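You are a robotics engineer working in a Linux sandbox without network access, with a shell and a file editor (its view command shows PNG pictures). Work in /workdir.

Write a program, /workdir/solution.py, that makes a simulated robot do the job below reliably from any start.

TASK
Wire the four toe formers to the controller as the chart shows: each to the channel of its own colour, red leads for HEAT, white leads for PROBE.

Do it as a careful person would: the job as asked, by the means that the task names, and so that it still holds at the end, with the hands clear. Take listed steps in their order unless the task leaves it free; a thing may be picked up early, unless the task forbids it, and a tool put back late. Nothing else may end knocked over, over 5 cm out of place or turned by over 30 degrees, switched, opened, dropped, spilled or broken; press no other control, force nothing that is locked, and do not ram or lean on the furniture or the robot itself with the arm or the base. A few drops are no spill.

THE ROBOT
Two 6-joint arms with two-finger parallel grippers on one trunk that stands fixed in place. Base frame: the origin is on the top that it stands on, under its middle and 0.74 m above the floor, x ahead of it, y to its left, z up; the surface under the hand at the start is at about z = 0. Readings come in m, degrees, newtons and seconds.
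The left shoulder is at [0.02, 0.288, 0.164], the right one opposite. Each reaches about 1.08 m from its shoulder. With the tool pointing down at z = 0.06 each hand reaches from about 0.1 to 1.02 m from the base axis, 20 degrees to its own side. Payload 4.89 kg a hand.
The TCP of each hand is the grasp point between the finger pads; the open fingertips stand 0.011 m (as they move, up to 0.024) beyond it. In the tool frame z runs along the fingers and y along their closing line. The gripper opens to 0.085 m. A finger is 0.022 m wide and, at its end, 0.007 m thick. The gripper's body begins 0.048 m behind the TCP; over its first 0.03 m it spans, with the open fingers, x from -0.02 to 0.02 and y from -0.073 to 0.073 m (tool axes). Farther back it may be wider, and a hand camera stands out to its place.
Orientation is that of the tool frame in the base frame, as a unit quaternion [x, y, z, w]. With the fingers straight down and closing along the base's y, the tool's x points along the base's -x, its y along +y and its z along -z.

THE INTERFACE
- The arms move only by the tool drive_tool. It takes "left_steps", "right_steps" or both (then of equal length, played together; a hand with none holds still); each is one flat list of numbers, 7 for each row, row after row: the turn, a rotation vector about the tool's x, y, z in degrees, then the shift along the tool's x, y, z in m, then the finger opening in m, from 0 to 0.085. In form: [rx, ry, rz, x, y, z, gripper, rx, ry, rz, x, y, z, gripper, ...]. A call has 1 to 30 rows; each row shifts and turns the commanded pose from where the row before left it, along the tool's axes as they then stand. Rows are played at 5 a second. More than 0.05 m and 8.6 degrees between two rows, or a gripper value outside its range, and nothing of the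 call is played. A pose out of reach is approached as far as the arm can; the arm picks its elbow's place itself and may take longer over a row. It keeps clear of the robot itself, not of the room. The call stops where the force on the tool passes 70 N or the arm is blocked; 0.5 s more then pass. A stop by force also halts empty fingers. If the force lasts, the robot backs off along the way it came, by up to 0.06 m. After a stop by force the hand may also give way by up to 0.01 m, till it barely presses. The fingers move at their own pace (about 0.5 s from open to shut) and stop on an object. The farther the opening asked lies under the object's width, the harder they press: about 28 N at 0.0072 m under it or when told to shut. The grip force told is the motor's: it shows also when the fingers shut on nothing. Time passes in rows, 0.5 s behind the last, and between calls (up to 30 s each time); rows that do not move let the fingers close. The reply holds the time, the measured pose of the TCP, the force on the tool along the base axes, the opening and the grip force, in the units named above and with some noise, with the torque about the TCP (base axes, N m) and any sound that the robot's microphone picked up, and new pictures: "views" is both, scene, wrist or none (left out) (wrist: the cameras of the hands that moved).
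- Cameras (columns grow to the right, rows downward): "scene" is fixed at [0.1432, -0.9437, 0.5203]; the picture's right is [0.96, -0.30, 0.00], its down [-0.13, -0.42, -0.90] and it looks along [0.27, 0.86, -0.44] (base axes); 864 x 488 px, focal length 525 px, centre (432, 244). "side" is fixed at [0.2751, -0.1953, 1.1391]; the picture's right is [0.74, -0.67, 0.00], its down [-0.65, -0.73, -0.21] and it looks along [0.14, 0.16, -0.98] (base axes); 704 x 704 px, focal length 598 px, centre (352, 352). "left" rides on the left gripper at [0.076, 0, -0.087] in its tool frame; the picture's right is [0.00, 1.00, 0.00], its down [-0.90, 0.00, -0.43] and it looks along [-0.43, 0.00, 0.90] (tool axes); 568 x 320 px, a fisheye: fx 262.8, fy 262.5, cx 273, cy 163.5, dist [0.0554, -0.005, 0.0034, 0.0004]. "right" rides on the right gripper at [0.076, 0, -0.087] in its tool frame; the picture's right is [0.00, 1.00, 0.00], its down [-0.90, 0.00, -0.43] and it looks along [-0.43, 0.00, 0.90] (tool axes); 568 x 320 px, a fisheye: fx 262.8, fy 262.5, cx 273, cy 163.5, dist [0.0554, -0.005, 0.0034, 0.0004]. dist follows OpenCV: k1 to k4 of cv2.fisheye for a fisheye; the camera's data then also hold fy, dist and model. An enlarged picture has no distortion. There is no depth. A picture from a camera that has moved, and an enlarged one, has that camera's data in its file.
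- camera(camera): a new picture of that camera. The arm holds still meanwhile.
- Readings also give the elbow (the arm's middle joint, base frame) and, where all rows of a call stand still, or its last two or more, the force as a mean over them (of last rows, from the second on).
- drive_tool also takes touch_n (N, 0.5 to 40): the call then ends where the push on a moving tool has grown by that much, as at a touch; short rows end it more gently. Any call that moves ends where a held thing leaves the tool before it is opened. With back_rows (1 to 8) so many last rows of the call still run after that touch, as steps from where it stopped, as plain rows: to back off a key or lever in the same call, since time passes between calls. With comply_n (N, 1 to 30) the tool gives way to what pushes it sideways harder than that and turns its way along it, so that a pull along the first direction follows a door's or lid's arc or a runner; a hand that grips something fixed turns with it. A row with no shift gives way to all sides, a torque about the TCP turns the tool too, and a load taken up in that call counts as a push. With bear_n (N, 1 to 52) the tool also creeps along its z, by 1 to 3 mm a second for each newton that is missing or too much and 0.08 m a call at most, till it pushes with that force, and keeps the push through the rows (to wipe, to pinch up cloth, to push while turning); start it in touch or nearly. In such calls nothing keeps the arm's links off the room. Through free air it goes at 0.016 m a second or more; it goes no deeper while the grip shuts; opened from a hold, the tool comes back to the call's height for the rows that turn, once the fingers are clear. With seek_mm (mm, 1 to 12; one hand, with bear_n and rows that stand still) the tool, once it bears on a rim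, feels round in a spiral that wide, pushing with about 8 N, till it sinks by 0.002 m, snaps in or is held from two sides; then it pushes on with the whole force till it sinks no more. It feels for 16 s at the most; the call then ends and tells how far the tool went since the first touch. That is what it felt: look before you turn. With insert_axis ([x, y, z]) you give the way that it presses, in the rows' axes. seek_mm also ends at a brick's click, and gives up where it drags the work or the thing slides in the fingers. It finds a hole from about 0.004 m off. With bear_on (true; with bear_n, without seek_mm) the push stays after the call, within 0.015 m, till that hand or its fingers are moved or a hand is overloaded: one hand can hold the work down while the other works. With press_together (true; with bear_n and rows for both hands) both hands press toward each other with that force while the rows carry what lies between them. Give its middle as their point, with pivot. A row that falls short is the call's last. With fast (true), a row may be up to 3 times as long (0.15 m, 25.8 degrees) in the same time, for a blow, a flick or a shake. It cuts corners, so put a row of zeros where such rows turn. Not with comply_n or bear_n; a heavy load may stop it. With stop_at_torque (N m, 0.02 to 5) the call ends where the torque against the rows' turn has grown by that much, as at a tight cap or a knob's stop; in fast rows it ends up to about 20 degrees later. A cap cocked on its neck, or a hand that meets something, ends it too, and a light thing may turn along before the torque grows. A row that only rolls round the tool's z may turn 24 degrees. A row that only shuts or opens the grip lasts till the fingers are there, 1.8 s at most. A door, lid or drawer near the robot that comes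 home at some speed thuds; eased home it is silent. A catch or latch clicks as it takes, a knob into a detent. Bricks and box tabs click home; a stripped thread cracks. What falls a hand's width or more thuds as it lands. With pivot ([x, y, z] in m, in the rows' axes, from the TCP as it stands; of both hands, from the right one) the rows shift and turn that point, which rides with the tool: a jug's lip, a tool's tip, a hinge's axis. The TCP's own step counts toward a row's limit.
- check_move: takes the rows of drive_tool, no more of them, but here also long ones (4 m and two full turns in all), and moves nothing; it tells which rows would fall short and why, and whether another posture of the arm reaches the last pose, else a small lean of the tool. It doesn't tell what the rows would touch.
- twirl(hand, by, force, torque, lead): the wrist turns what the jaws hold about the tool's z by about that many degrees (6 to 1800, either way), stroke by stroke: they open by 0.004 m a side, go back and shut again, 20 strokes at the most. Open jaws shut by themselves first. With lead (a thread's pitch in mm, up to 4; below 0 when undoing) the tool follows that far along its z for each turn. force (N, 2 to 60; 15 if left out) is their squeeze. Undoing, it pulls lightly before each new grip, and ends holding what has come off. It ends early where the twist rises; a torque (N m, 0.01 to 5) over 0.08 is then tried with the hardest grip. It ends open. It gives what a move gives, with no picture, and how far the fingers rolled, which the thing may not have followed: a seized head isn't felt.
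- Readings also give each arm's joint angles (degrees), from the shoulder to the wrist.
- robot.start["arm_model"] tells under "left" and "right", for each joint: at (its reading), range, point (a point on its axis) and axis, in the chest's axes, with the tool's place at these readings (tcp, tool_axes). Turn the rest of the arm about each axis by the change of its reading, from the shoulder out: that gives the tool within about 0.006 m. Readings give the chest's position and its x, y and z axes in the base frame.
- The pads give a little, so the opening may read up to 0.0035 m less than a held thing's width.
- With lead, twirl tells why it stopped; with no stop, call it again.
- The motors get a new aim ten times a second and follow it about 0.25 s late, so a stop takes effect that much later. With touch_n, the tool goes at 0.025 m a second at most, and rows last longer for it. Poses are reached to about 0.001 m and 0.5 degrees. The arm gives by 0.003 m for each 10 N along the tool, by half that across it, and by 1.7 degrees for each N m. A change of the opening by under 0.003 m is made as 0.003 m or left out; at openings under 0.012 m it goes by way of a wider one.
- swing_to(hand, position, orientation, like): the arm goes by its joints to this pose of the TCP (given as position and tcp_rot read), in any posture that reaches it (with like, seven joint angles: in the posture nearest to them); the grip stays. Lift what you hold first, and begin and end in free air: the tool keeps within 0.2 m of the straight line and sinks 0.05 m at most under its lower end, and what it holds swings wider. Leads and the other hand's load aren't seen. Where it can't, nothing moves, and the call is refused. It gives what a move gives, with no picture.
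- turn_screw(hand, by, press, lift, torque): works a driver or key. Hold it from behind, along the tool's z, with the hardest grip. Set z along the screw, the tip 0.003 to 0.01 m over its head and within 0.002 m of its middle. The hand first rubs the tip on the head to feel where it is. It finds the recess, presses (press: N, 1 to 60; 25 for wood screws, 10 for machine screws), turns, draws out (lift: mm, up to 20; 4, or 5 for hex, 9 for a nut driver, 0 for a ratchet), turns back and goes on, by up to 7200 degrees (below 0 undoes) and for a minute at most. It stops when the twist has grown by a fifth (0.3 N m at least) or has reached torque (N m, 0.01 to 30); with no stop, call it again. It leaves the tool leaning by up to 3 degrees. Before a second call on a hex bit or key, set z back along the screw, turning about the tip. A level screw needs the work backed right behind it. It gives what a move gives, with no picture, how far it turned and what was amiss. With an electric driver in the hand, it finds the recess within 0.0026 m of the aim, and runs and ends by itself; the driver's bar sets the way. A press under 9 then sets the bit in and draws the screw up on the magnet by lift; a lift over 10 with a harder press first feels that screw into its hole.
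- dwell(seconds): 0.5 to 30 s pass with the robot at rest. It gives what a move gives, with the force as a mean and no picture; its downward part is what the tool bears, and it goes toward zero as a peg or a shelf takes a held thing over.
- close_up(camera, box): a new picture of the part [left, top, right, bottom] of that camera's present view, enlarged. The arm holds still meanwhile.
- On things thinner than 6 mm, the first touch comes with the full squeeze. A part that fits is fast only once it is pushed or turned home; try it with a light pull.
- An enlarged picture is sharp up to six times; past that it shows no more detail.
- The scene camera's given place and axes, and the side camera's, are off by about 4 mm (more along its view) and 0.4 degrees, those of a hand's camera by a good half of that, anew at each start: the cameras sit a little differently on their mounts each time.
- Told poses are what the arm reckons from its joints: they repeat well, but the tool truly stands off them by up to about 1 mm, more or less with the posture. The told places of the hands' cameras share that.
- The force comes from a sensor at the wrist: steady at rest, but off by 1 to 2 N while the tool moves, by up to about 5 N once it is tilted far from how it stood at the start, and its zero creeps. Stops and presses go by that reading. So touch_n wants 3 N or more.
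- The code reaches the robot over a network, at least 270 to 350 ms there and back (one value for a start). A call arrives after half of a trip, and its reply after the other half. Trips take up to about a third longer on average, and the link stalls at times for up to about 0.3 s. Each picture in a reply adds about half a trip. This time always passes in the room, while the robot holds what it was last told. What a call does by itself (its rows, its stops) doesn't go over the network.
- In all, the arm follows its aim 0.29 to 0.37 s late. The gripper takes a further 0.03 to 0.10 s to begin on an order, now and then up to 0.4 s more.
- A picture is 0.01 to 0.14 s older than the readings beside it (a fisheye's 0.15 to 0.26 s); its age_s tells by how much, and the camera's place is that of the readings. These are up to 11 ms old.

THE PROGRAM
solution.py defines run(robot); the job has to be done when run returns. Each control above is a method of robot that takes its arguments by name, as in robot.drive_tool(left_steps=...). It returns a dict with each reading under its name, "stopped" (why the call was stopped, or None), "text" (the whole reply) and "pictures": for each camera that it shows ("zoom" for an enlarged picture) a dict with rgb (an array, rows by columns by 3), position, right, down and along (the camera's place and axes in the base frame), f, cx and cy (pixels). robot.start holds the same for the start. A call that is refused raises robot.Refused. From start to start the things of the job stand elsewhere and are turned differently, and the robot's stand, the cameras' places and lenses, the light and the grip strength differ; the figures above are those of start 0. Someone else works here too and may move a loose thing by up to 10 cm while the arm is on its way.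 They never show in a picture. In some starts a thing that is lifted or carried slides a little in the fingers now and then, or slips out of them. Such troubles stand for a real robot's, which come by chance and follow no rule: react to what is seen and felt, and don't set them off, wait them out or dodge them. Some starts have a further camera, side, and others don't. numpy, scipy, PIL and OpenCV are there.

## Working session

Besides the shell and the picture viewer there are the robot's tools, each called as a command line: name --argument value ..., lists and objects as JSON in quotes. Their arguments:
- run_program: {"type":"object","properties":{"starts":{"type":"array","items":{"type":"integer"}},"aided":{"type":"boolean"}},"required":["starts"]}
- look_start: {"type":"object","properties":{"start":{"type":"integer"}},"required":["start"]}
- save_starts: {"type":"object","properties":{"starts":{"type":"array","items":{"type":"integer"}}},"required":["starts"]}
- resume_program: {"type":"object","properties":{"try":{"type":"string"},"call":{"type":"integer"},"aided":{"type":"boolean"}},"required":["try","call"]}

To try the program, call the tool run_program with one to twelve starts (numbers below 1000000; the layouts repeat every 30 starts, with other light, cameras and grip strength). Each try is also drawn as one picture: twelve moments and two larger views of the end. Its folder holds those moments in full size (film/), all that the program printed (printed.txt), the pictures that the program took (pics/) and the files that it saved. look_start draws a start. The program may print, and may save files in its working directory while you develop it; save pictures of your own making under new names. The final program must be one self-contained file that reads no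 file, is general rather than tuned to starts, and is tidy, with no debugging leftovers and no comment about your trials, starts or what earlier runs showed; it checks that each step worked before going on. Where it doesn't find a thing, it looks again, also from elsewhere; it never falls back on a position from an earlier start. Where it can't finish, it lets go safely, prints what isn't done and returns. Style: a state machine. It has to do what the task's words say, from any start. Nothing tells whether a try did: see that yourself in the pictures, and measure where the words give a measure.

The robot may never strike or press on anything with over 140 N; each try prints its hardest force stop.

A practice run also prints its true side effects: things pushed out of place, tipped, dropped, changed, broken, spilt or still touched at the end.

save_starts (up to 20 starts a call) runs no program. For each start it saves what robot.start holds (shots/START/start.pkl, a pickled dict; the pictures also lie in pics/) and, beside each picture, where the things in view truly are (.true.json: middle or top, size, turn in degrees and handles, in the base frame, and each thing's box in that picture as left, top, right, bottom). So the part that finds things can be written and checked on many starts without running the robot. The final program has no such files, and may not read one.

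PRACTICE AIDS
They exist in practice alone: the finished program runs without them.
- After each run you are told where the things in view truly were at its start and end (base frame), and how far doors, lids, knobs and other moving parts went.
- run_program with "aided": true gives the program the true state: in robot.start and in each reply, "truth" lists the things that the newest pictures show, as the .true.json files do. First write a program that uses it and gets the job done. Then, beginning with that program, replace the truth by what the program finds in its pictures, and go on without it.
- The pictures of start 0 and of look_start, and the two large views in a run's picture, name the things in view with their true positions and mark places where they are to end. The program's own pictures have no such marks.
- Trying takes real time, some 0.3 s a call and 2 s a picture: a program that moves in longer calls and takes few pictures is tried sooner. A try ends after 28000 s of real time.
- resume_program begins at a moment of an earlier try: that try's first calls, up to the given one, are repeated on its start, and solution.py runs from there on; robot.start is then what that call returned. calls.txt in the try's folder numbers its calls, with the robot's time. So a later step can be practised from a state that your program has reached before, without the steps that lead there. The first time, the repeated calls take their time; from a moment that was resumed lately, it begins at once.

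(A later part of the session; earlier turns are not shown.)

View /workdir/v/scenes0.png

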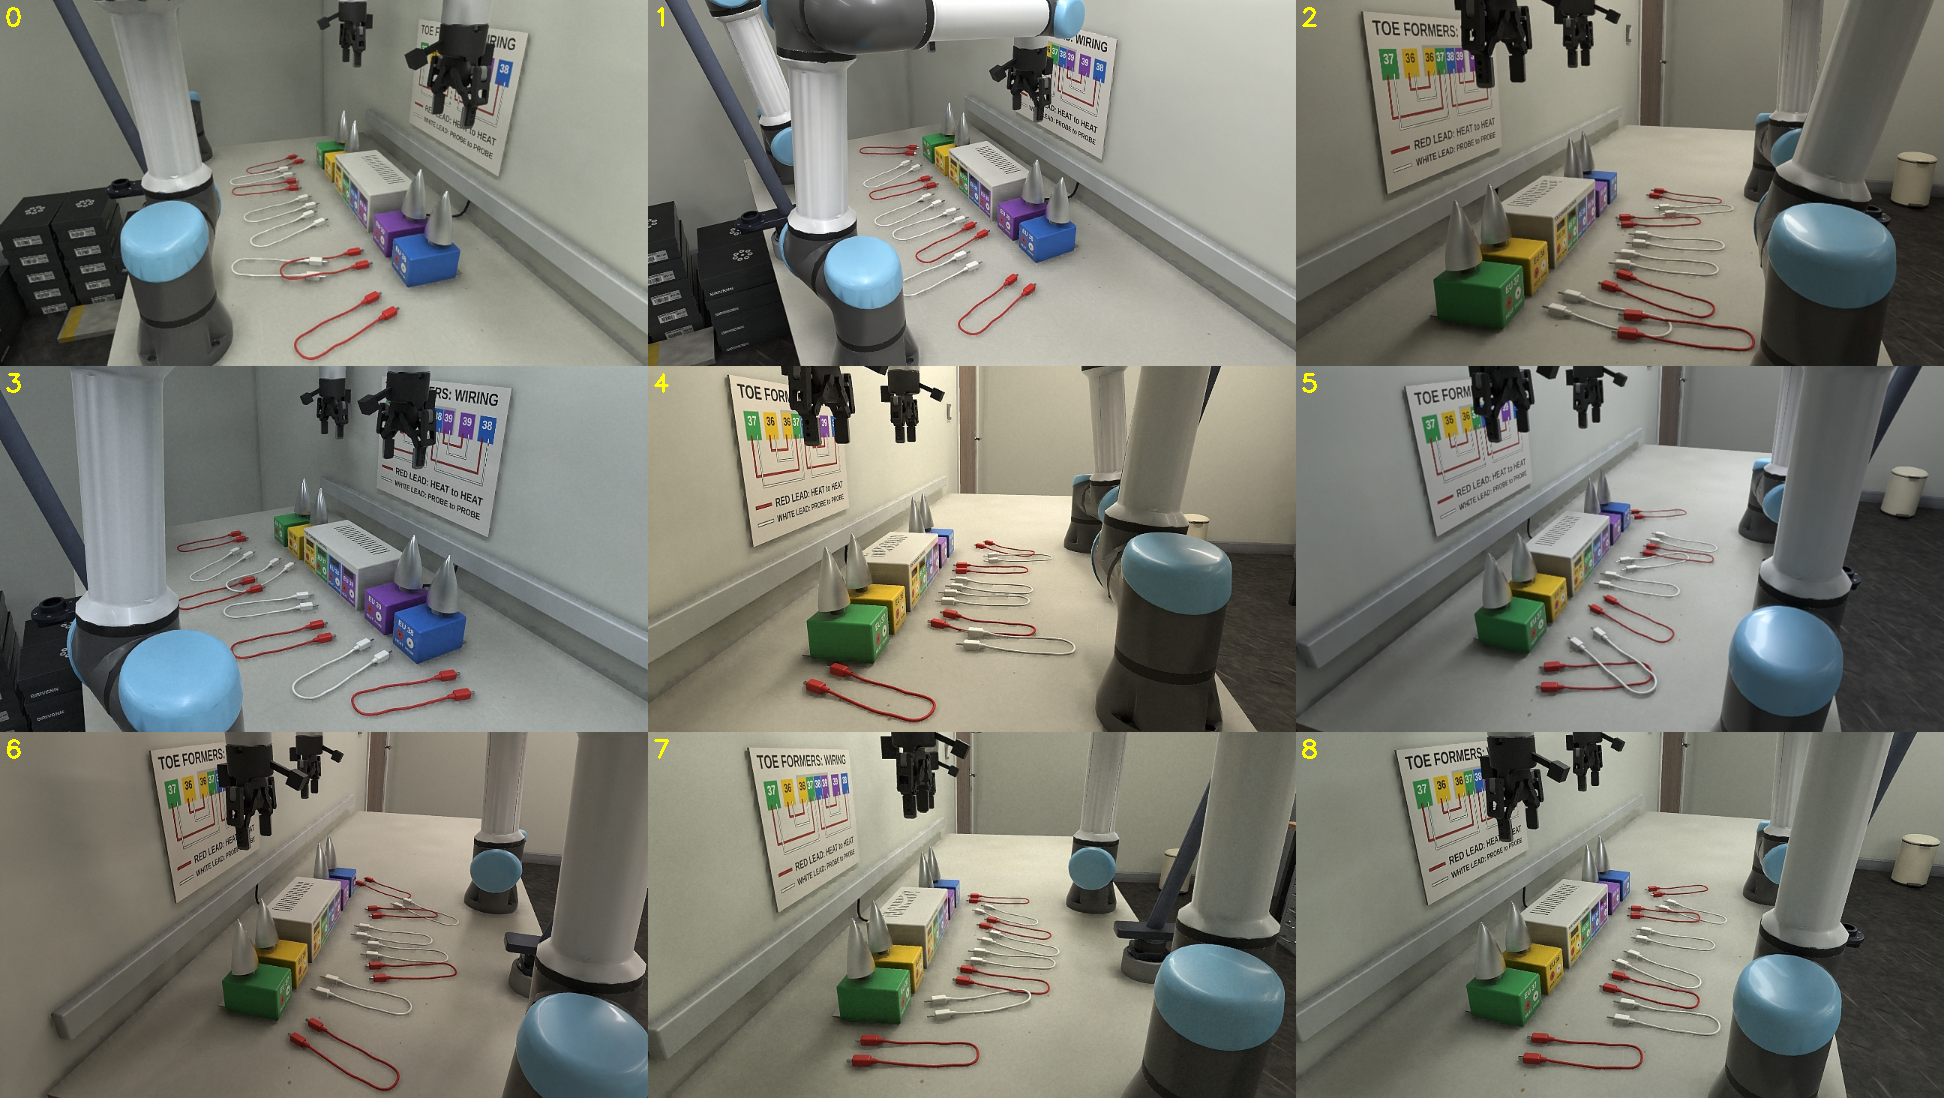

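```bash
cd /workdir && python3 -c "
import pickle, numpy as np, cv2, json
sides=[]
for s in range(20):
    d=pickle.load(open(f'shots/{s}/start.pkl','rb'))
    im=d['pictures']['side']['rgb'][:,:,::-1].copy()
    im=cv2.resize(im,(480,480))
    cv2.putText(im,str(s),(5,25),0,0.8,(0,255,255),2)
    sides.append(im)
g=sides[8:20]
cv2.imwrite('v/sides.png',np.vstack([np.hstack(g[i:i+4]) for i in (0,4,8)]))
import collections
for s in range(20):
    names=collections.Counter()
    T={}
    for c in ['scene','side','left','right']:
        d=json.load(open(f'shots/{s}/pics/000_{c}.true.json'))
        for t in d['things']:
            T[(t['name'],tuple(t['centre']))]=t
    print(s, collections.Counter(k[0] for k in T))
    print('    ',[ (k[0][0],k[1][0],k[1][1],k[1][2],t.get('yaw')) for k,t in sorted(T.items(),key=lambda x:-x[0][1][1]) if 'plug' in k[0]])
"
```

```text
0 Counter({'red heater plug': 6, 'white probe plug': 4, 'red heater lead': 3, 'white probe lead': 3})
     [('r', 0.399, 0.302, 0.007, -75.0), ('r', 0.411, 0.256, 0.007, -75.0), ('r', 0.355, 0.114, 0.007, -95.0), ('r', 0.35, 0.066, 0.007, -96.0), ('w', 0.356, -0.091, 0.007, -70.0), ('w', 0.372, -0.137, 0.007, -70.0), ('w', 0.322, -0.286, 0.007, -112.0), ('w', 0.304, -0.331, 0.007, -112.0), ('r', 0.391, -0.423, 0.007, -73.0), ('r', 0.405, -0.468, 0.007, -73.0)]
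1 Counter({'red heater plug': 6, 'white probe plug': 4, 'red heater lead': 3, 'white probe lead': 3})
     [('r', 0.461, 0.418, 0.007, -123.0), ('r', 0.435, 0.377, 0.007, -123.0), ('r', 0.408, 0.183, 0.007, -92.0), ('r', 0.406, 0.135, 0.007, -92.0), ('w', 0.396, -0.025, 0.007, -87.0), ('w', 0.399, -0.073, 0.007, -87.0), ('w', 0.331, -0.212, 0.007, -83.0), ('w', 0.337, -0.26, 0.007, -83.0), ('r', 0.387, -0.341, 0.007, -70.0), ('r', 0.403, -0.387, 0.007, -70.0)]
2 Counter({'red heater plug': 6, 'white probe plug': 4, 'red heater lead': 3, 'white probe lead': 3})
     [('r', 0.291, 0.323, 0.007, -87.0), ('r', 0.293, 0.276, 0.008, -88.0), ('r', 0.352, 0.196, 0.007, -108.0), ('r', 0.337, 0.151, 0.007, -108.0), ('w', 0.345, 0.004, 0.007, -84.0), ('w', 0.35, -0.044, 0.007, -84.0), ('w', 0.309, -0.193, 0.007, -63.0), ('w', 0.331, -0.236, 0.007, -63.0), ('r', 0.37, -0.324, 0.007, -95.0), ('r', 0.366, -0.372, 0.007, -95.0)]
3 Counter({'red heater plug': 6, 'white probe plug': 4, 'red heater lead': 3, 'white probe lead': 3})
     [('r', 0.377, 0.426, 0.007, -91.0), ('r', 0.377, 0.378, 0.007, -91.0), ('r', 0.31, 0.123, 0.007, -89.0), ('r', 0.311, 0.075, 0.007, -89.0), ('w', 0.395, -0.004, 0.007, -106.0), ('w', 0.382, -0.05, 0.007, -106.0), ('w', 0.416, -0.223, 0.007, -79.0), ('w', 0.425, -0.27, 0.007, -79.0), ('r', 0.494, -0.366, 0.007, -105.0), ('r', 0.481, -0.412, 0.007, -105.0)]
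4 Counter({'red heater plug': 6, 'white probe plug': 4, 'red heater lead': 3, 'white probe lead': 3})
     [('r', 0.526, 0.433, 0.007, -107.0), ('r', 0.512, 0.387, 0.007, -107.0), ('r', 0.4, 0.205, 0.007, -107.0), ('r', 0.386, 0.159, 0.007, -107.0), ('w', 0.404, 0.006, 0.007, -92.0), ('w', 0.402, -0.042, 0.007, -92.0), ('w', 0.341, -0.213, 0.007, -73.0), ('w', 0.348, -0.26, 0.008, -69.0), ('r', 0.396, -0.359, 0.007, -120.0), ('r', 0.373, -0.401, 0.007, -123.0)]
5 Counter({'red heater plug': 6, 'white probe plug': 4, 'red heater lead': 3, 'white probe lead': 3})
     [('r', 0.394, 0.37, 0.007, -71.0), ('r', 0.412, 0.324, 0.007, -65.0), ('r', 0.4, 0.134, 0.007, -112.0), ('r', 0.383, 0.089, 0.007, -112.0), ('w', 0.381, -0.064, 0.007, -55.0), ('w', 0.41, -0.102, 0.007, -53.0), ('w', 0.363, -0.247, 0.007, -95.0), ('w', 0.358, -0.295, 0.007, -95.0), ('r', 0.458, -0.413, 0.007, -60.0), ('r', 0.482, -0.455, 0.007, -60.0)]
6 Counter({'red heater plug': 6, 'white probe plug': 4, 'red heater lead': 3, 'white probe lead': 3})
     [('r', 0.416, 0.293, 0.007, -111.0), ('r', 0.399, 0.248, 0.007, -111.0), ('r', 0.312, 0.07, 0.007, -68.0), ('r', 0.33, 0.025, 0.007, -68.0), ('w', 0.39, -0.101, 0.007, -87.0), ('w', 0.392, -0.149, 0.007, -88.0), ('w', 0.323, -0.308, 0.007, -118.0), ('w', 0.3, -0.351, 0.007, -118.0), ('r', 0.465, -0.45, 0.007, -118.0), ('r', 0.443, -0.492, 0.007, -118.0)]
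7 Counter({'red heater plug': 6, 'white probe plug': 4, 'red heater lead': 3, 'white probe lead': 3})
     [('r', 0.499, 0.355, 0.007, -84.0), ('r', 0.504, 0.307, 0.007, -84.0), ('r', 0.383, 0.1, 0.008, -101.0), ('r', 0.382, 0.051, 0.007, -100.0), ('w', 0.355, -0.101, 0.007, -110.0), ('w', 0.338, -0.147, 0.007, -110.0), ('w', 0.396, -0.303, 0.007, -118.0), ('w', 0.373, -0.346, 0.007, -118.0), ('r', 0.424, -0.398, 0.007, -87.0), ('r', 0.427, -0.446, 0.007, -87.0)]
8 Counter({'red heater plug': 6, 'white probe plug': 4, 'red heater lead': 3, 'white probe lead': 3})
     [('r', 0.415, 0.421, 0.007, -78.0), ('r', 0.425, 0.374, 0.007, -78.0), ('r', 0.359, 0.198, 0.007, -93.0), ('r', 0.356, 0.15, 0.007, -93.0), ('w', 0.355, -0.022, 0.007, -89.0), ('w', 0.356, -0.07, 0.007, -89.0), ('w', 0.343, -0.217, 0.007, -105.0), ('w', 0.33, -0.263, 0.007, -105.0), ('r', 0.381, -0.311, 0.007, -57.0), ('r', 0.408, -0.351, 0.007, -57.0)]
9 Counter({'red heater plug': 6, 'white probe plug': 4, 'red heater lead': 3, 'white probe lead': 3})
     [('r', 0.35, 0.275, 0.007, -84.0), ('r', 0.333, 0.235, 0.007, -87.0), ('r', 0.373, 0.082, 0.007, -93.0), ('r', 0.372, 0.042, 0.007, -94.0), ('w', 0.421, -0.108, 0.007, -87.0), ('w', 0.423, -0.156, 0.007, -87.0), ('w', 0.391, -0.291, 0.007, -92.0), ('w', 0.39, -0.339, 0.007, -92.0), ('r', 0.464, -0.454, 0.007, -64.0), ('r', 0.485, -0.497, 0.007, -64.0)]
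10 Counter({'red heater plug': 6, 'white probe plug': 4, 'red heater lead': 3, 'white probe lead': 3})
     [('r', 0.465, 0.356, 0.007, -99.0), ('r', 0.458, 0.309, 0.007, -99.0), ('r', 0.351, 0.109, 0.007, -101.0), ('r', 0.342, 0.062, 0.007, -102.0), ('w', 0.404, -0.116, 0.007, -76.0), ('w', 0.422, -0.161, 0.007, -81.0), ('w', 0.309, -0.28, 0.007, -92.0), ('w', 0.307, -0.328, 0.007, -92.0), ('r', 0.342, -0.416, 0.007, -113.0), ('r', 0.323, -0.46, 0.007, -113.0)]
11 Counter({'red heater plug': 6, 'white probe plug': 4, 'red heater lead': 3, 'white probe lead': 3})
     [('r', 0.276, 0.271, 0.007, -109.0), ('r', 0.261, 0.225, 0.007, -109.0), ('r', 0.416, 0.079, 0.007, -92.0), ('r', 0.414, 0.031, 0.007, -92.0), ('w', 0.367, -0.121, 0.007, -90.0), ('w', 0.367, -0.169, 0.007, -90.0), ('w', 0.349, -0.298, 0.007, -106.0), ('w', 0.336, -0.344, 0.007, -106.0), ('r', 0.419, -0.445, 0.007, -98.0), ('r', 0.413, -0.492, 0.007, -98.0)]
12 Counter({'red heater plug': 6, 'white probe plug': 4, 'red heater lead': 3, 'white probe lead': 3})
     [('r', 0.496, 0.358, 0.007, -57.0), ('r', 0.522, 0.318, 0.007, -57.0), ('r', 0.339, 0.091, 0.007, -101.0), ('r', 0.33, 0.044, 0.007, -101.0), ('w', 0.408, -0.106, 0.007, -71.0), ('w', 0.424, -0.152, 0.007, -72.0), ('w', 0.399, -0.297, 0.007, -87.0), ('w', 0.399, -0.345, 0.007, -87.0), ('r', 0.342, -0.416, 0.007, -66.0), ('r', 0.362, -0.459, 0.007, -66.0)]
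13 Counter({'red heater plug': 6, 'white probe plug': 4, 'red heater lead': 3, 'white probe lead': 3})
     [('r', 0.345, 0.303, 0.007, -68.0), ('r', 0.363, 0.259, 0.007, -68.0), ('r', 0.386, 0.088, 0.007, -97.0), ('r', 0.375, 0.045, 0.007, -99.0), ('w', 0.398, -0.115, 0.007, -89.0), ('w', 0.399, -0.163, 0.007, -89.0), ('w', 0.358, -0.296, 0.007, -103.0), ('w', 0.349, -0.343, 0.007, -108.0), ('r', 0.474, -0.443, 0.007, -83.0), ('r', 0.48, -0.491, 0.007, -83.0)]
14 Counter({'red heater plug': 6, 'white probe plug': 4, 'red heater lead': 3, 'white probe lead': 3})
     [('r', 0.323, 0.165, 0.008, -87.0), ('r', 0.326, 0.115, 0.008, -87.0), ('r', 0.406, 0.106, 0.007, -114.0), ('r', 0.389, 0.061, 0.007, -115.0), ('w', 0.401, -0.127, 0.007, -90.0), ('w', 0.401, -0.175, 0.007, -90.0), ('w', 0.371, -0.309, 0.007, -61.0), ('w', 0.394, -0.351, 0.007, -61.0), ('r', 0.474, -0.436, 0.007, -92.0), ('r', 0.471, -0.484, 0.007, -92.0)]
15 Counter({'red heater plug': 6, 'white probe plug': 4, 'red heater lead': 3, 'white probe lead': 3})
     [('r', 0.54, 0.358, 0.007, -110.0), ('r', 0.523, 0.313, 0.007, -110.0), ('r', 0.325, 0.082, 0.007, -89.0), ('r', 0.326, 0.034, 0.007, -89.0), ('w', 0.351, -0.098, 0.007, -97.0), ('w', 0.33, -0.13, 0.007, -90.0), ('w', 0.314, -0.29, 0.007, -98.0), ('w', 0.308, -0.338, 0.007, -98.0), ('r', 0.397, -0.448, 0.007, -125.0), ('r', 0.37, -0.488, 0.007, -125.0)]
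16 Counter({'red heater plug': 6, 'white probe plug': 4, 'red heater lead': 3, 'white probe lead': 3})
     [('r', 0.415, 0.448, 0.007, -94.0), ('r', 0.412, 0.4, 0.007, -94.0), ('r', 0.366, 0.198, 0.007, -112.0), ('r', 0.348, 0.153, 0.007, -112.0), ('w', 0.383, -0.015, 0.007, -95.0), ('w', 0.378, -0.063, 0.007, -95.0), ('w', 0.323, -0.2, 0.007, -101.0), ('w', 0.314, -0.247, 0.007, -101.0), ('r', 0.417, -0.275, 0.007, -92.0), ('r', 0.416, -0.323, 0.007, -92.0)]
17 Counter({'red heater plug': 6, 'white probe plug': 4, 'red heater lead': 3, 'white probe lead': 3})
     [('r', 0.454, 0.356, 0.007, -90.0), ('r', 0.454, 0.308, 0.007, -90.0), ('r', 0.409, 0.096, 0.007, -121.0), ('r', 0.384, 0.055, 0.007, -121.0), ('w', 0.365, -0.111, 0.007, -97.0), ('w', 0.357, -0.158, 0.007, -100.0), ('w', 0.341, -0.3, 0.007, -89.0), ('w', 0.342, -0.348, 0.007, -89.0), ('r', 0.415, -0.466, 0.007, -125.0), ('r', 0.388, -0.506, 0.007, -125.0)]
18 Counter({'red heater plug': 6, 'white probe plug': 4, 'red heater lead': 3, 'white probe lead': 3})
     [('r', 0.393, 0.311, 0.007, -128.0), ('r', 0.363, 0.273, 0.007, -128.0), ('r', 0.295, 0.019, 0.007, -78.0), ('r', 0.306, -0.028, 0.007, -78.0), ('w', 0.355, -0.095, 0.007, -93.0), ('w', 0.352, -0.143, 0.007, -93.0), ('w', 0.348, -0.292, 0.007, -100.0), ('w', 0.339, -0.339, 0.007, -100.0), ('r', 0.377, -0.428, 0.007, -126.0), ('r', 0.349, -0.467, 0.007, -126.0)]
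19 Counter({'red heater plug': 6, 'white probe plug': 4, 'red heater lead': 3, 'white probe lead': 3})
     [('r', 0.356, 0.292, 0.007, -71.0), ('r', 0.37, 0.247, 0.007, -72.0), ('r', 0.369, 0.098, 0.007, -88.0), ('r', 0.371, 0.05, 0.007, -88.0), ('w', 0.36, -0.121, 0.007, -89.0), ('w', 0.361, -0.169, 0.007, -89.0), ('w', 0.376, -0.284, 0.007, -91.0), ('w', 0.375, -0.332, 0.007, -91.0), ('r', 0.429, -0.458, 0.007, -118.0), ('r', 0.407, -0.501, 0.007, -118.0)]
```

View /workdir/v/sides.png

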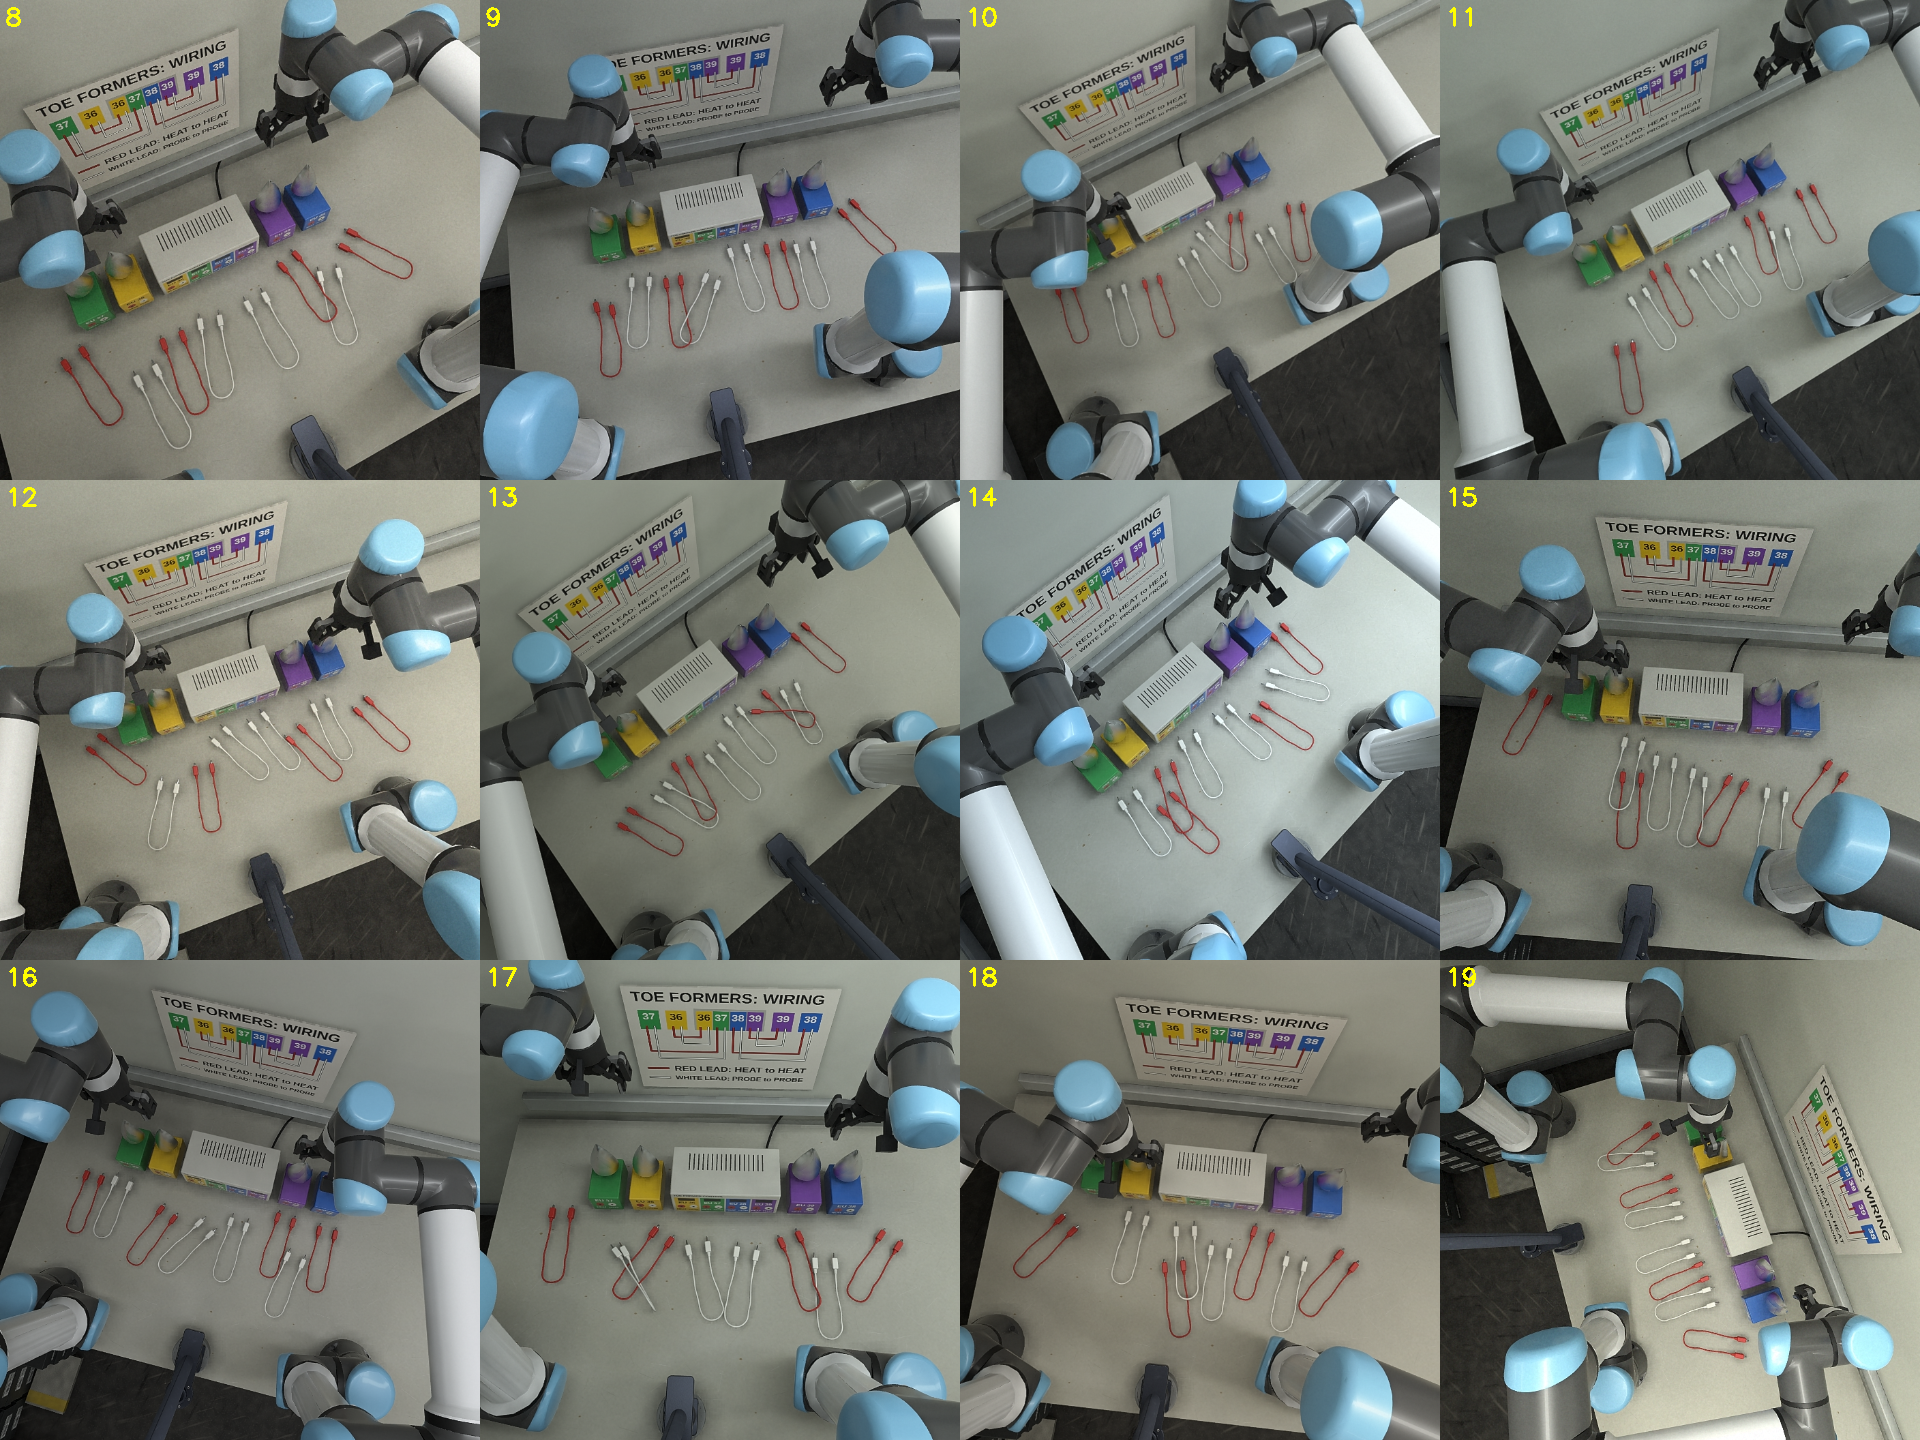

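```bash
cd /workdir && cat > solution.py <<'EOF'
import numpy as np, pickle
from scipy.spatial.transform import Rotation as Rot

def pose(r, h):
    return np.array(r[h+'_position'], float), Rot.from_quat(r[h+'_tcp_rot'])

def down(yaw=0., pitch=0.):
    return Rot.from_euler('z', yaw, degrees=True) * Rot.from_euler('y', -pitch, degrees=True) * Rot.from_quat([0,1,0,0])

def rows_to(p0, R0, p1, R1, g, step=0.04, ang=8):
    rv = (R0.inv()*R1).as_rotvec()
    n = int(max(1, np.ceil(np.linalg.norm(p1-p0)/step), np.ceil(np.degrees(np.linalg.norm(rv))/ang)))
    out = []
    R = R0
    for i in range(n):
        out += list(np.degrees(rv/n)) + list(R.inv().apply((p1-p0)/n)) + [g]
        R = R*Rot.from_rotvec(rv/n)
    return [float(v) for v in out]

def run(robot):
    r = robot.start
    print([m for m in dir(robot) if not m.startswith('_')])
    def go(h, p, R, g=0.085):
        nonlocal r
        p0, R0 = pose(r, h)
        r = robot.drive_tool(**{h+'_steps': rows_to(p0, R0, np.array(p, float), R, g)}, views='none')
        p1, R1 = pose(r, h)
        print(h, p, p1, np.degrees((R1.inv()*R).magnitude()), r['stopped'], r['time'], r[h+'_joint angles'])
    go('left', [0.45, 0.35, 0.35], down())
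    print(r['text'])
    go('right', [0.40, -0.05, 0.2], down(0, 30))
    go('right', [0.40, -0.05, 0.07], down(0, 40))
    c = robot.camera(camera='right'); print(c['text'])
    c = robot.close_up(camera='right', box=[130, 20, 410, 180]); print(c['text'], {k:(v if k!='rgb' else v.shape) for k,v in c['pictures']['zoom'].items()})
    c = robot.close_up(camera='right', box=[220, 60, 320, 160]); print(c['text'], {k:(v if k!='rgb' else v.shape) for k,v in c['pictures']['zoom'].items()})
    go('right', [0.42, -0.27, 0.07], down(0, 40))
    c = robot.camera(camera='right')
    c = robot.close_up(camera='right', box=[130, 20, 410, 180])
    go('right', [0.40, -0.445, 0.08], down(0, 0))
    c = robot.camera(camera='right')
    c = robot.close_up(camera='right', box=[180, 60, 380, 200]); print(c['text'], {k:(v if k!='rgb' else v.shape) for k,v in c['pictures']['zoom'].items()})
    go('right', [0.37, -0.115, 0.08], down(0, 0))
    c = robot.camera(camera='right')
    c = robot.close_up(camera='right', box=[180, 60, 380, 200])
    go('right', [0.37, -0.115, 0.25], down(0, 0))
    c = robot.camera(camera='right')
    c = robot.close_up(camera='right', box=[0, 0, 568, 320]); print(c['text'], {k:(v if k!='rgb' else v.shape) for k,v in c['pictures']['zoom'].items()})
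    c = robot.close_up(camera='scene', box=[400, 180, 640, 400]); print(c['text'], {k:(v if k!='rgb' else v.shape) for k,v in c['pictures']['zoom'].items()})
EOF
```

```text
(no output)
```

run_program --starts '[0]' --aided true

```text
start 0: the program ran to its end; ended at 19 s after 19 calls; force stops 0; side effects: none; picture: runs/002_start0/film.png
truly, at the start (base frame, m): red heater lead middle [0.305, 0.253, 0.003]; red heater plug middle [0.399, 0.302, 0.007], turned -75.0 degrees; red heater plug middle [0.411, 0.256, 0.007], turned -75.0 degrees; white probe lead middle [0.215, -0.269, 0.003]; white probe plug middle [0.322, -0.286, 0.007], turned -112.0 degrees; white probe plug middle [0.304, -0.331, 0.007], turned -112.0 degrees; red heater lead middle [0.249, 0.1, 0.003]; red heater plug middle [0.355, 0.114, 0.007], turned -95.0 degrees; red heater plug middle [0.35, 0.066, 0.007], turned -96.0 degrees; white probe lead middle [0.265, -0.15, 0.003]; white probe plug middle [0.356, -0.091, 0.007], turned -70.0 degrees; white probe plug middle [0.372, -0.137, 0.007], turned -70.0 degrees; red heater lead middle [0.299, -0.476, 0.003]; red heater plug middle [0.391, -0.423, 0.007], turned -73.0 degrees; red heater plug middle [0.405, -0.468, 0.007], turned -73.0 degrees; white probe lead middle [0.248, 0.175, 0.003]
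truly, at the end (base frame, m): red heater lead middle [0.305, 0.253, 0.003]; red heater plug middle [0.399, 0.302, 0.007], turned -75.0 degrees; red heater plug middle [0.411, 0.256, 0.007], turned -75.0 degrees; white probe lead middle [0.215, -0.269, 0.003]; white probe plug middle [0.322, -0.286, 0.007], turned -112.0 degrees; white probe plug middle [0.304, -0.331, 0.007], turned -112.0 degrees; red heater lead middle [0.249, 0.1, 0.003]; red heater plug middle [0.355, 0.114, 0.007], turned -95.0 degrees; red heater plug middle [0.35, 0.066, 0.007], turned -96.0 degrees; white probe lead middle [0.265, -0.15, 0.003]; white probe plug middle [0.356, -0.091, 0.007], turned -70.0 degrees; white probe plug middle [0.372, -0.137, 0.007], turned -70.0 degrees; red heater lead middle [0.299, -0.476, 0.003]; red heater plug middle [0.391, -0.423, 0.007], turned -73.0 degrees; red heater plug middle [0.405, -0.468, 0.007], turned -73.0 degrees; white probe lead middle [0.248, 0.175, 0.003]
.0511, -0.4122, 0.5889]
left joints allow a turn about the tool's z of: [160.0, -180.0]
chest position: [0.0, 0.0, 0.164]
chest axes: [[1.0, 0.0001, 0.0], [-0.0001, 1.0, 0.0], [0.0, 0.0, 1.0]]
right [0.4, -0.05, 0.2] [ 0.4001 -0.049   0.2002] 0.35614368137228203 None 5.0 [41.3, -1.0, 0.0, 124.9, 147.2, 109.2, 37.6]
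right [0.4, -0.05, 0.07] [ 0.4    -0.0511  0.0703] 0.16263331179008877 None 6.7 [44.4, 20.1, 0.0, 136.2, 187.3, 116.6, 36.8]
taken
1.69 times; it has an f, cx and cy of its own {'position': array([ 0.2855, -0.0519,  0.0871]), 'right': array([-0.0015,  1.    ,  0.0011]), 'down': array([ 4.154e-01, -4.000e-04,  9.096e-01]), 'along': array([ 0.9096,  0.0019, -0.4154]), 'f': 444.3, 'cx': 291.0, 'cy': 414.9, 'age_s': 0.184, 'rgb': (568, 568, 3)}
5.35 times; it has an f, cx and cy of its own {'position': array([ 0.2856, -0.0519,  0.0872]), 'right': array([-0.0015,  1.    ,  0.0012]), 'down': array([ 4.154e-01, -5.000e-04,  9.096e-01]), 'along': array([ 0.9096,  0.0019, -0.4154]), 'f': 1406.9, 'cx': 301.2, 'cy': 586.8, 'age_s': 0.213, 'rgb': (568, 568, 3)}
right [0.42, -0.27, 0.07] [ 0.4195 -0.2559  0.0704] 0.32433317811744433 None 10.1 [7.7, 12.0, 0.0, 159.4, 211.1, 94.7, 5.8]
right [0.4, -0.445, 0.08] [ 0.4194 -0.2569  0.0707] 39.98610273979845 None 12.1 [7.6, 12.0, 0.0, 159.4, 211.2, 94.8, 5.8]
2.60 times; it has an f, cx and cy of its own {'position': array([ 0.3048, -0.2577,  0.0873]), 'right': array([-0.0012,  1.    ,  0.0012]), 'down': array([ 4.157e-01, -6.000e-04,  9.095e-01]), 'along': array([ 0.9095,  0.0016, -0.4157]), 'f': 683.0, 'cx': 262.1, 'cy': 381.7, 'age_s': 0.211, 'rgb': (568, 568, 3)}
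right [0.37, -0.115, 0.08] [ 0.3698 -0.1151  0.0797] 0.3623691192584635 None 14.8 [26.8, 3.6, 0.0, 129.2, 132.7, 90.3, 26.9]
right [0.37, -0.115, 0.25] [ 0.3698 -0.1154  0.2497] 0.16205682887045084 None 17.6 [26.6, -9.2, 0.0, 112.7, 103.5, 90.0, 26.7]
0.50 times; it has an f, cx and cy of its own {'position': array([ 0.2938, -0.1153,  0.3356]), 'right': array([ 0.003 ,  1.    , -0.0012]), 'down': array([ 0.9033, -0.0022,  0.4289]), 'along': array([ 0.4289, -0.0023, -0.9033]), 'f': 132.4, 'cx': 283.8, 'cy': 283.8, 'age_s': 0.186, 'rgb': (568, 568, 3)}
2.22 times; it has an f, cx and cy of its own {'position': array([ 0.1432, -0.9437,  0.5203]), 'right': array([ 0.9553, -0.2957,  0.    ]), 'down': array([-0.1305, -0.4215, -0.8974]), 'along': array([ 0.2654,  0.8573, -0.4412]), 'f': 1164.5, 'cx': 236.8, 'cy': 142.0, 'age_s': 0.102, 'rgb': (488, 864, 3)}
```

```bash
cd /workdir; ls runs/002_start0 runs/002_start0/pics; head -c 3000 runs/002_start0/printed.txt; cat runs/002_start0/calls.txt | cut -c1-250
```

```text
runs/002_start0:
calls.txt
film
film.png
pics
printed.txt
solution.py

runs/002_start0/pics:
000_left.json
000_left.png
000_right.json
000_right.png
000_scene.json
000_scene.png
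000_side.json
000_side.png
005_right.json
005_right.png
006_zoom.json
006_zoom.png
007_zoom.json
007_zoom.png
009_right.json
009_right.png
010_zoom.json
010_zoom.png
013_right.json
013_right.png
014_zoom.json
014_zoom.png
016_right.json
016_right.png
017_zoom.json
017_zoom.png
020_right.json
020_right.png
021_zoom.json
021_zoom.png
022_zoom.json
022_zoom.png
['Refused', 'start']
left [0.45, 0.35, 0.35] [0.4506 0.3501 0.3498] 0.38005581189776244 None 2.0 [-9.8, -16.2, 0.0, 103.4, 87.2, 89.7, -9.7]
time: 2.0
left_position: [0.4506, 0.3501, 0.3498]
left_tcp_rot: [-0.001, 1.0, -0.003, 0.001]
left_contact_force: [0.0, 0.2, 0.1]
left_wrist_torque: [-0.03, -0.01, 0.0]
left_grip_width: 0.0851
left_grip_force: 0.1
left_joint angles: [-9.8, -16.2, 0.0, 103.4, 87.2, 89.7, -9.7]
left_elbow: [-0.0559, 0.3931, 0.572]
right_position: [0.5553, -0.3537, 0.3254]
right_tcp_rot: [-0.001, 1.0, 0.0, 0.0]
right_contact_force: [0.0, 0.0, -0.1]
right_wrist_torque: [0.01, 0.0, 0.01]
right_grip_width: 0.0851
right_grip_force: 0.1
right_joint angles: [-7.9, -1.3, 0.0, 94.4, 93.1, 90.0, -8.0]
right_elbow: [0.0511, -0.4122, 0.5889]
left joints allow a turn about the tool's z of: [160.0, -180.0]
chest position: [0.0, 0.0, 0.164]
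chest axes: [[1.0, 0.0001, 0.0], [-0.0001, 1.0, 0.0], [0.0, 0.0, 1.0]]
right [0.4, -0.05, 0.2] [ 0.4001 -0.049   0.2002] 0.35614368137228203 None 5.0 [41.3, -1.0, 0.0, 124.9, 147.2, 109.2, 37.6]
right [0.4, -0.05, 0.07] [ 0.4    -0.0511  0.0703] 0.16263331179008877 None 6.7 [44.4, 20.1, 0.0, 136.2, 187.3, 116.6, 36.8]
taken
1.69 times; it has an f, cx and cy of its own {'position': array([ 0.2855, -0.0519,  0.0871]), 'right': array([-0.0015,  1.    ,  0.0011]), 'down': array([ 4.154e-01, -4.000e-04,  9.096e-01]), 'along': array([ 0.9096,  0.0019, -0.4154]), 'f': 444.3, 'cx': 291.0, 'cy': 414.9, 'age_s': 0.184, 'rgb': (568, 568, 3)}
5.35 times; it has an f, cx and cy of its own {'position': array([ 0.2856, -0.0519,  0.0872]), 'right': array([-0.0015,  1.    ,  0.0012]), 'down': array([ 4.154e-01, -5.000e-04,  9.096e-01]), 'along': array([ 0.9096,  0.0019, -0.4154]), 'f': 1406.9, 'cx': 301.2, 'cy': 586.8, 'age_s': 0.213, 'rgb': (568, 568, 3)}
right [0.42, -0.27, 0.07] [ 0.4195 -0.2559  0.0704] 0.32433317811744433 None 10.1 [7.7, 12.0, 0.0, 159.4, 211.1, 94.7, 5.8]
right [0.4, -0.445, 0.08] [ 0.4194 -0.2569  0.0707] 39.98610273979845 None 12.1 [7.6, 12.0, 0.0, 159.4, 211.2, 94.8, 5.8]
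2.60 times; it has an f, cx and cy of its own {'position': array([ 0.3048, -0.2577,  0.0873]), 'right': array([-0.0012,  1.    ,  0.0012]), 'down': array([ 4.157e-01, -6.000e-04,  9.095e-01]), 'along': array([ 0.9095,  0.0016, -0.4157]), 'f': 683.0, 'cx': 262.1, 'cy': 381.7, 'age_s': 0.211, 'rgb': (568, 568, 3)}
right [0.37, -0.115, 0.08] [ 0.3698 -0.1151  0.0797] 0.3623691192584635 None 14.8 [26.8, 3.6, 0.0, 129.2, 132.7, 90.3, 26.9]
right [0.37, -0.115, 0.25] [ 0.3698 -0.1154  0.2497] 0.16205682887045084 None 17.6 [26.6, -9.2, 0.0, 112.7, 103.5, 90.0, 26.7]
0.50 times; it has an f, cx and cy of its own {'position': array([ 0.2938, -0.1153,  0.3356]), 'right': array([ 0.003 ,  1.    , -0.0012]), 'down': array([ 0.9033, -0.0022,  0.4289]), 'along': array([ 0.4289, -0.0023, -0.9033]), 'f': 132.4, 'cx': 283.8, 'cy': 283.8, 'age_s': 0.186, 'rgb': (568, 568, 3)}
2.22 times; it has an f, cx and cy of its own {'position': array([ 0.141 2.0 s drive_tool
2 5.0 s drive_tool
3 6.7 s drive_tool
4 7.0 s camera
5 7.4 s close_up
6 7.8 s close_up
7 10.1 s drive_tool
8 10.4 s camera
9 10.8 s close_up
10 12.1 s drive_tool
11 12.3 s camera
12 12.8 s close_up
13 14.8 s drive_tool
14 15.1 s camera
15 15.5 s close_up
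16 17.6 s drive_tool
17 17.9 s camera
18 18.3 s close_up
19 18.7 s close_up
```

```bash
cd /workdir && python3 -c "
import cv2, numpy as np
P='runs/002_start0/pics/'
z=[cv2.imread(P+n+'.png') for n in ['006_zoom','007_zoom','010_zoom','017_zoom','021_zoom']]
f=[cv2.imread(P+n+'.png') for n in ['005_right','016_right']]
last=np.vstack(f); last=cv2.resize(last,(568,568))
cv2.imwrite('v/a.png',np.vstack([np.hstack(z[:3]),np.hstack(z[3:]+[last])]))
"
```

```text
(no output)
```

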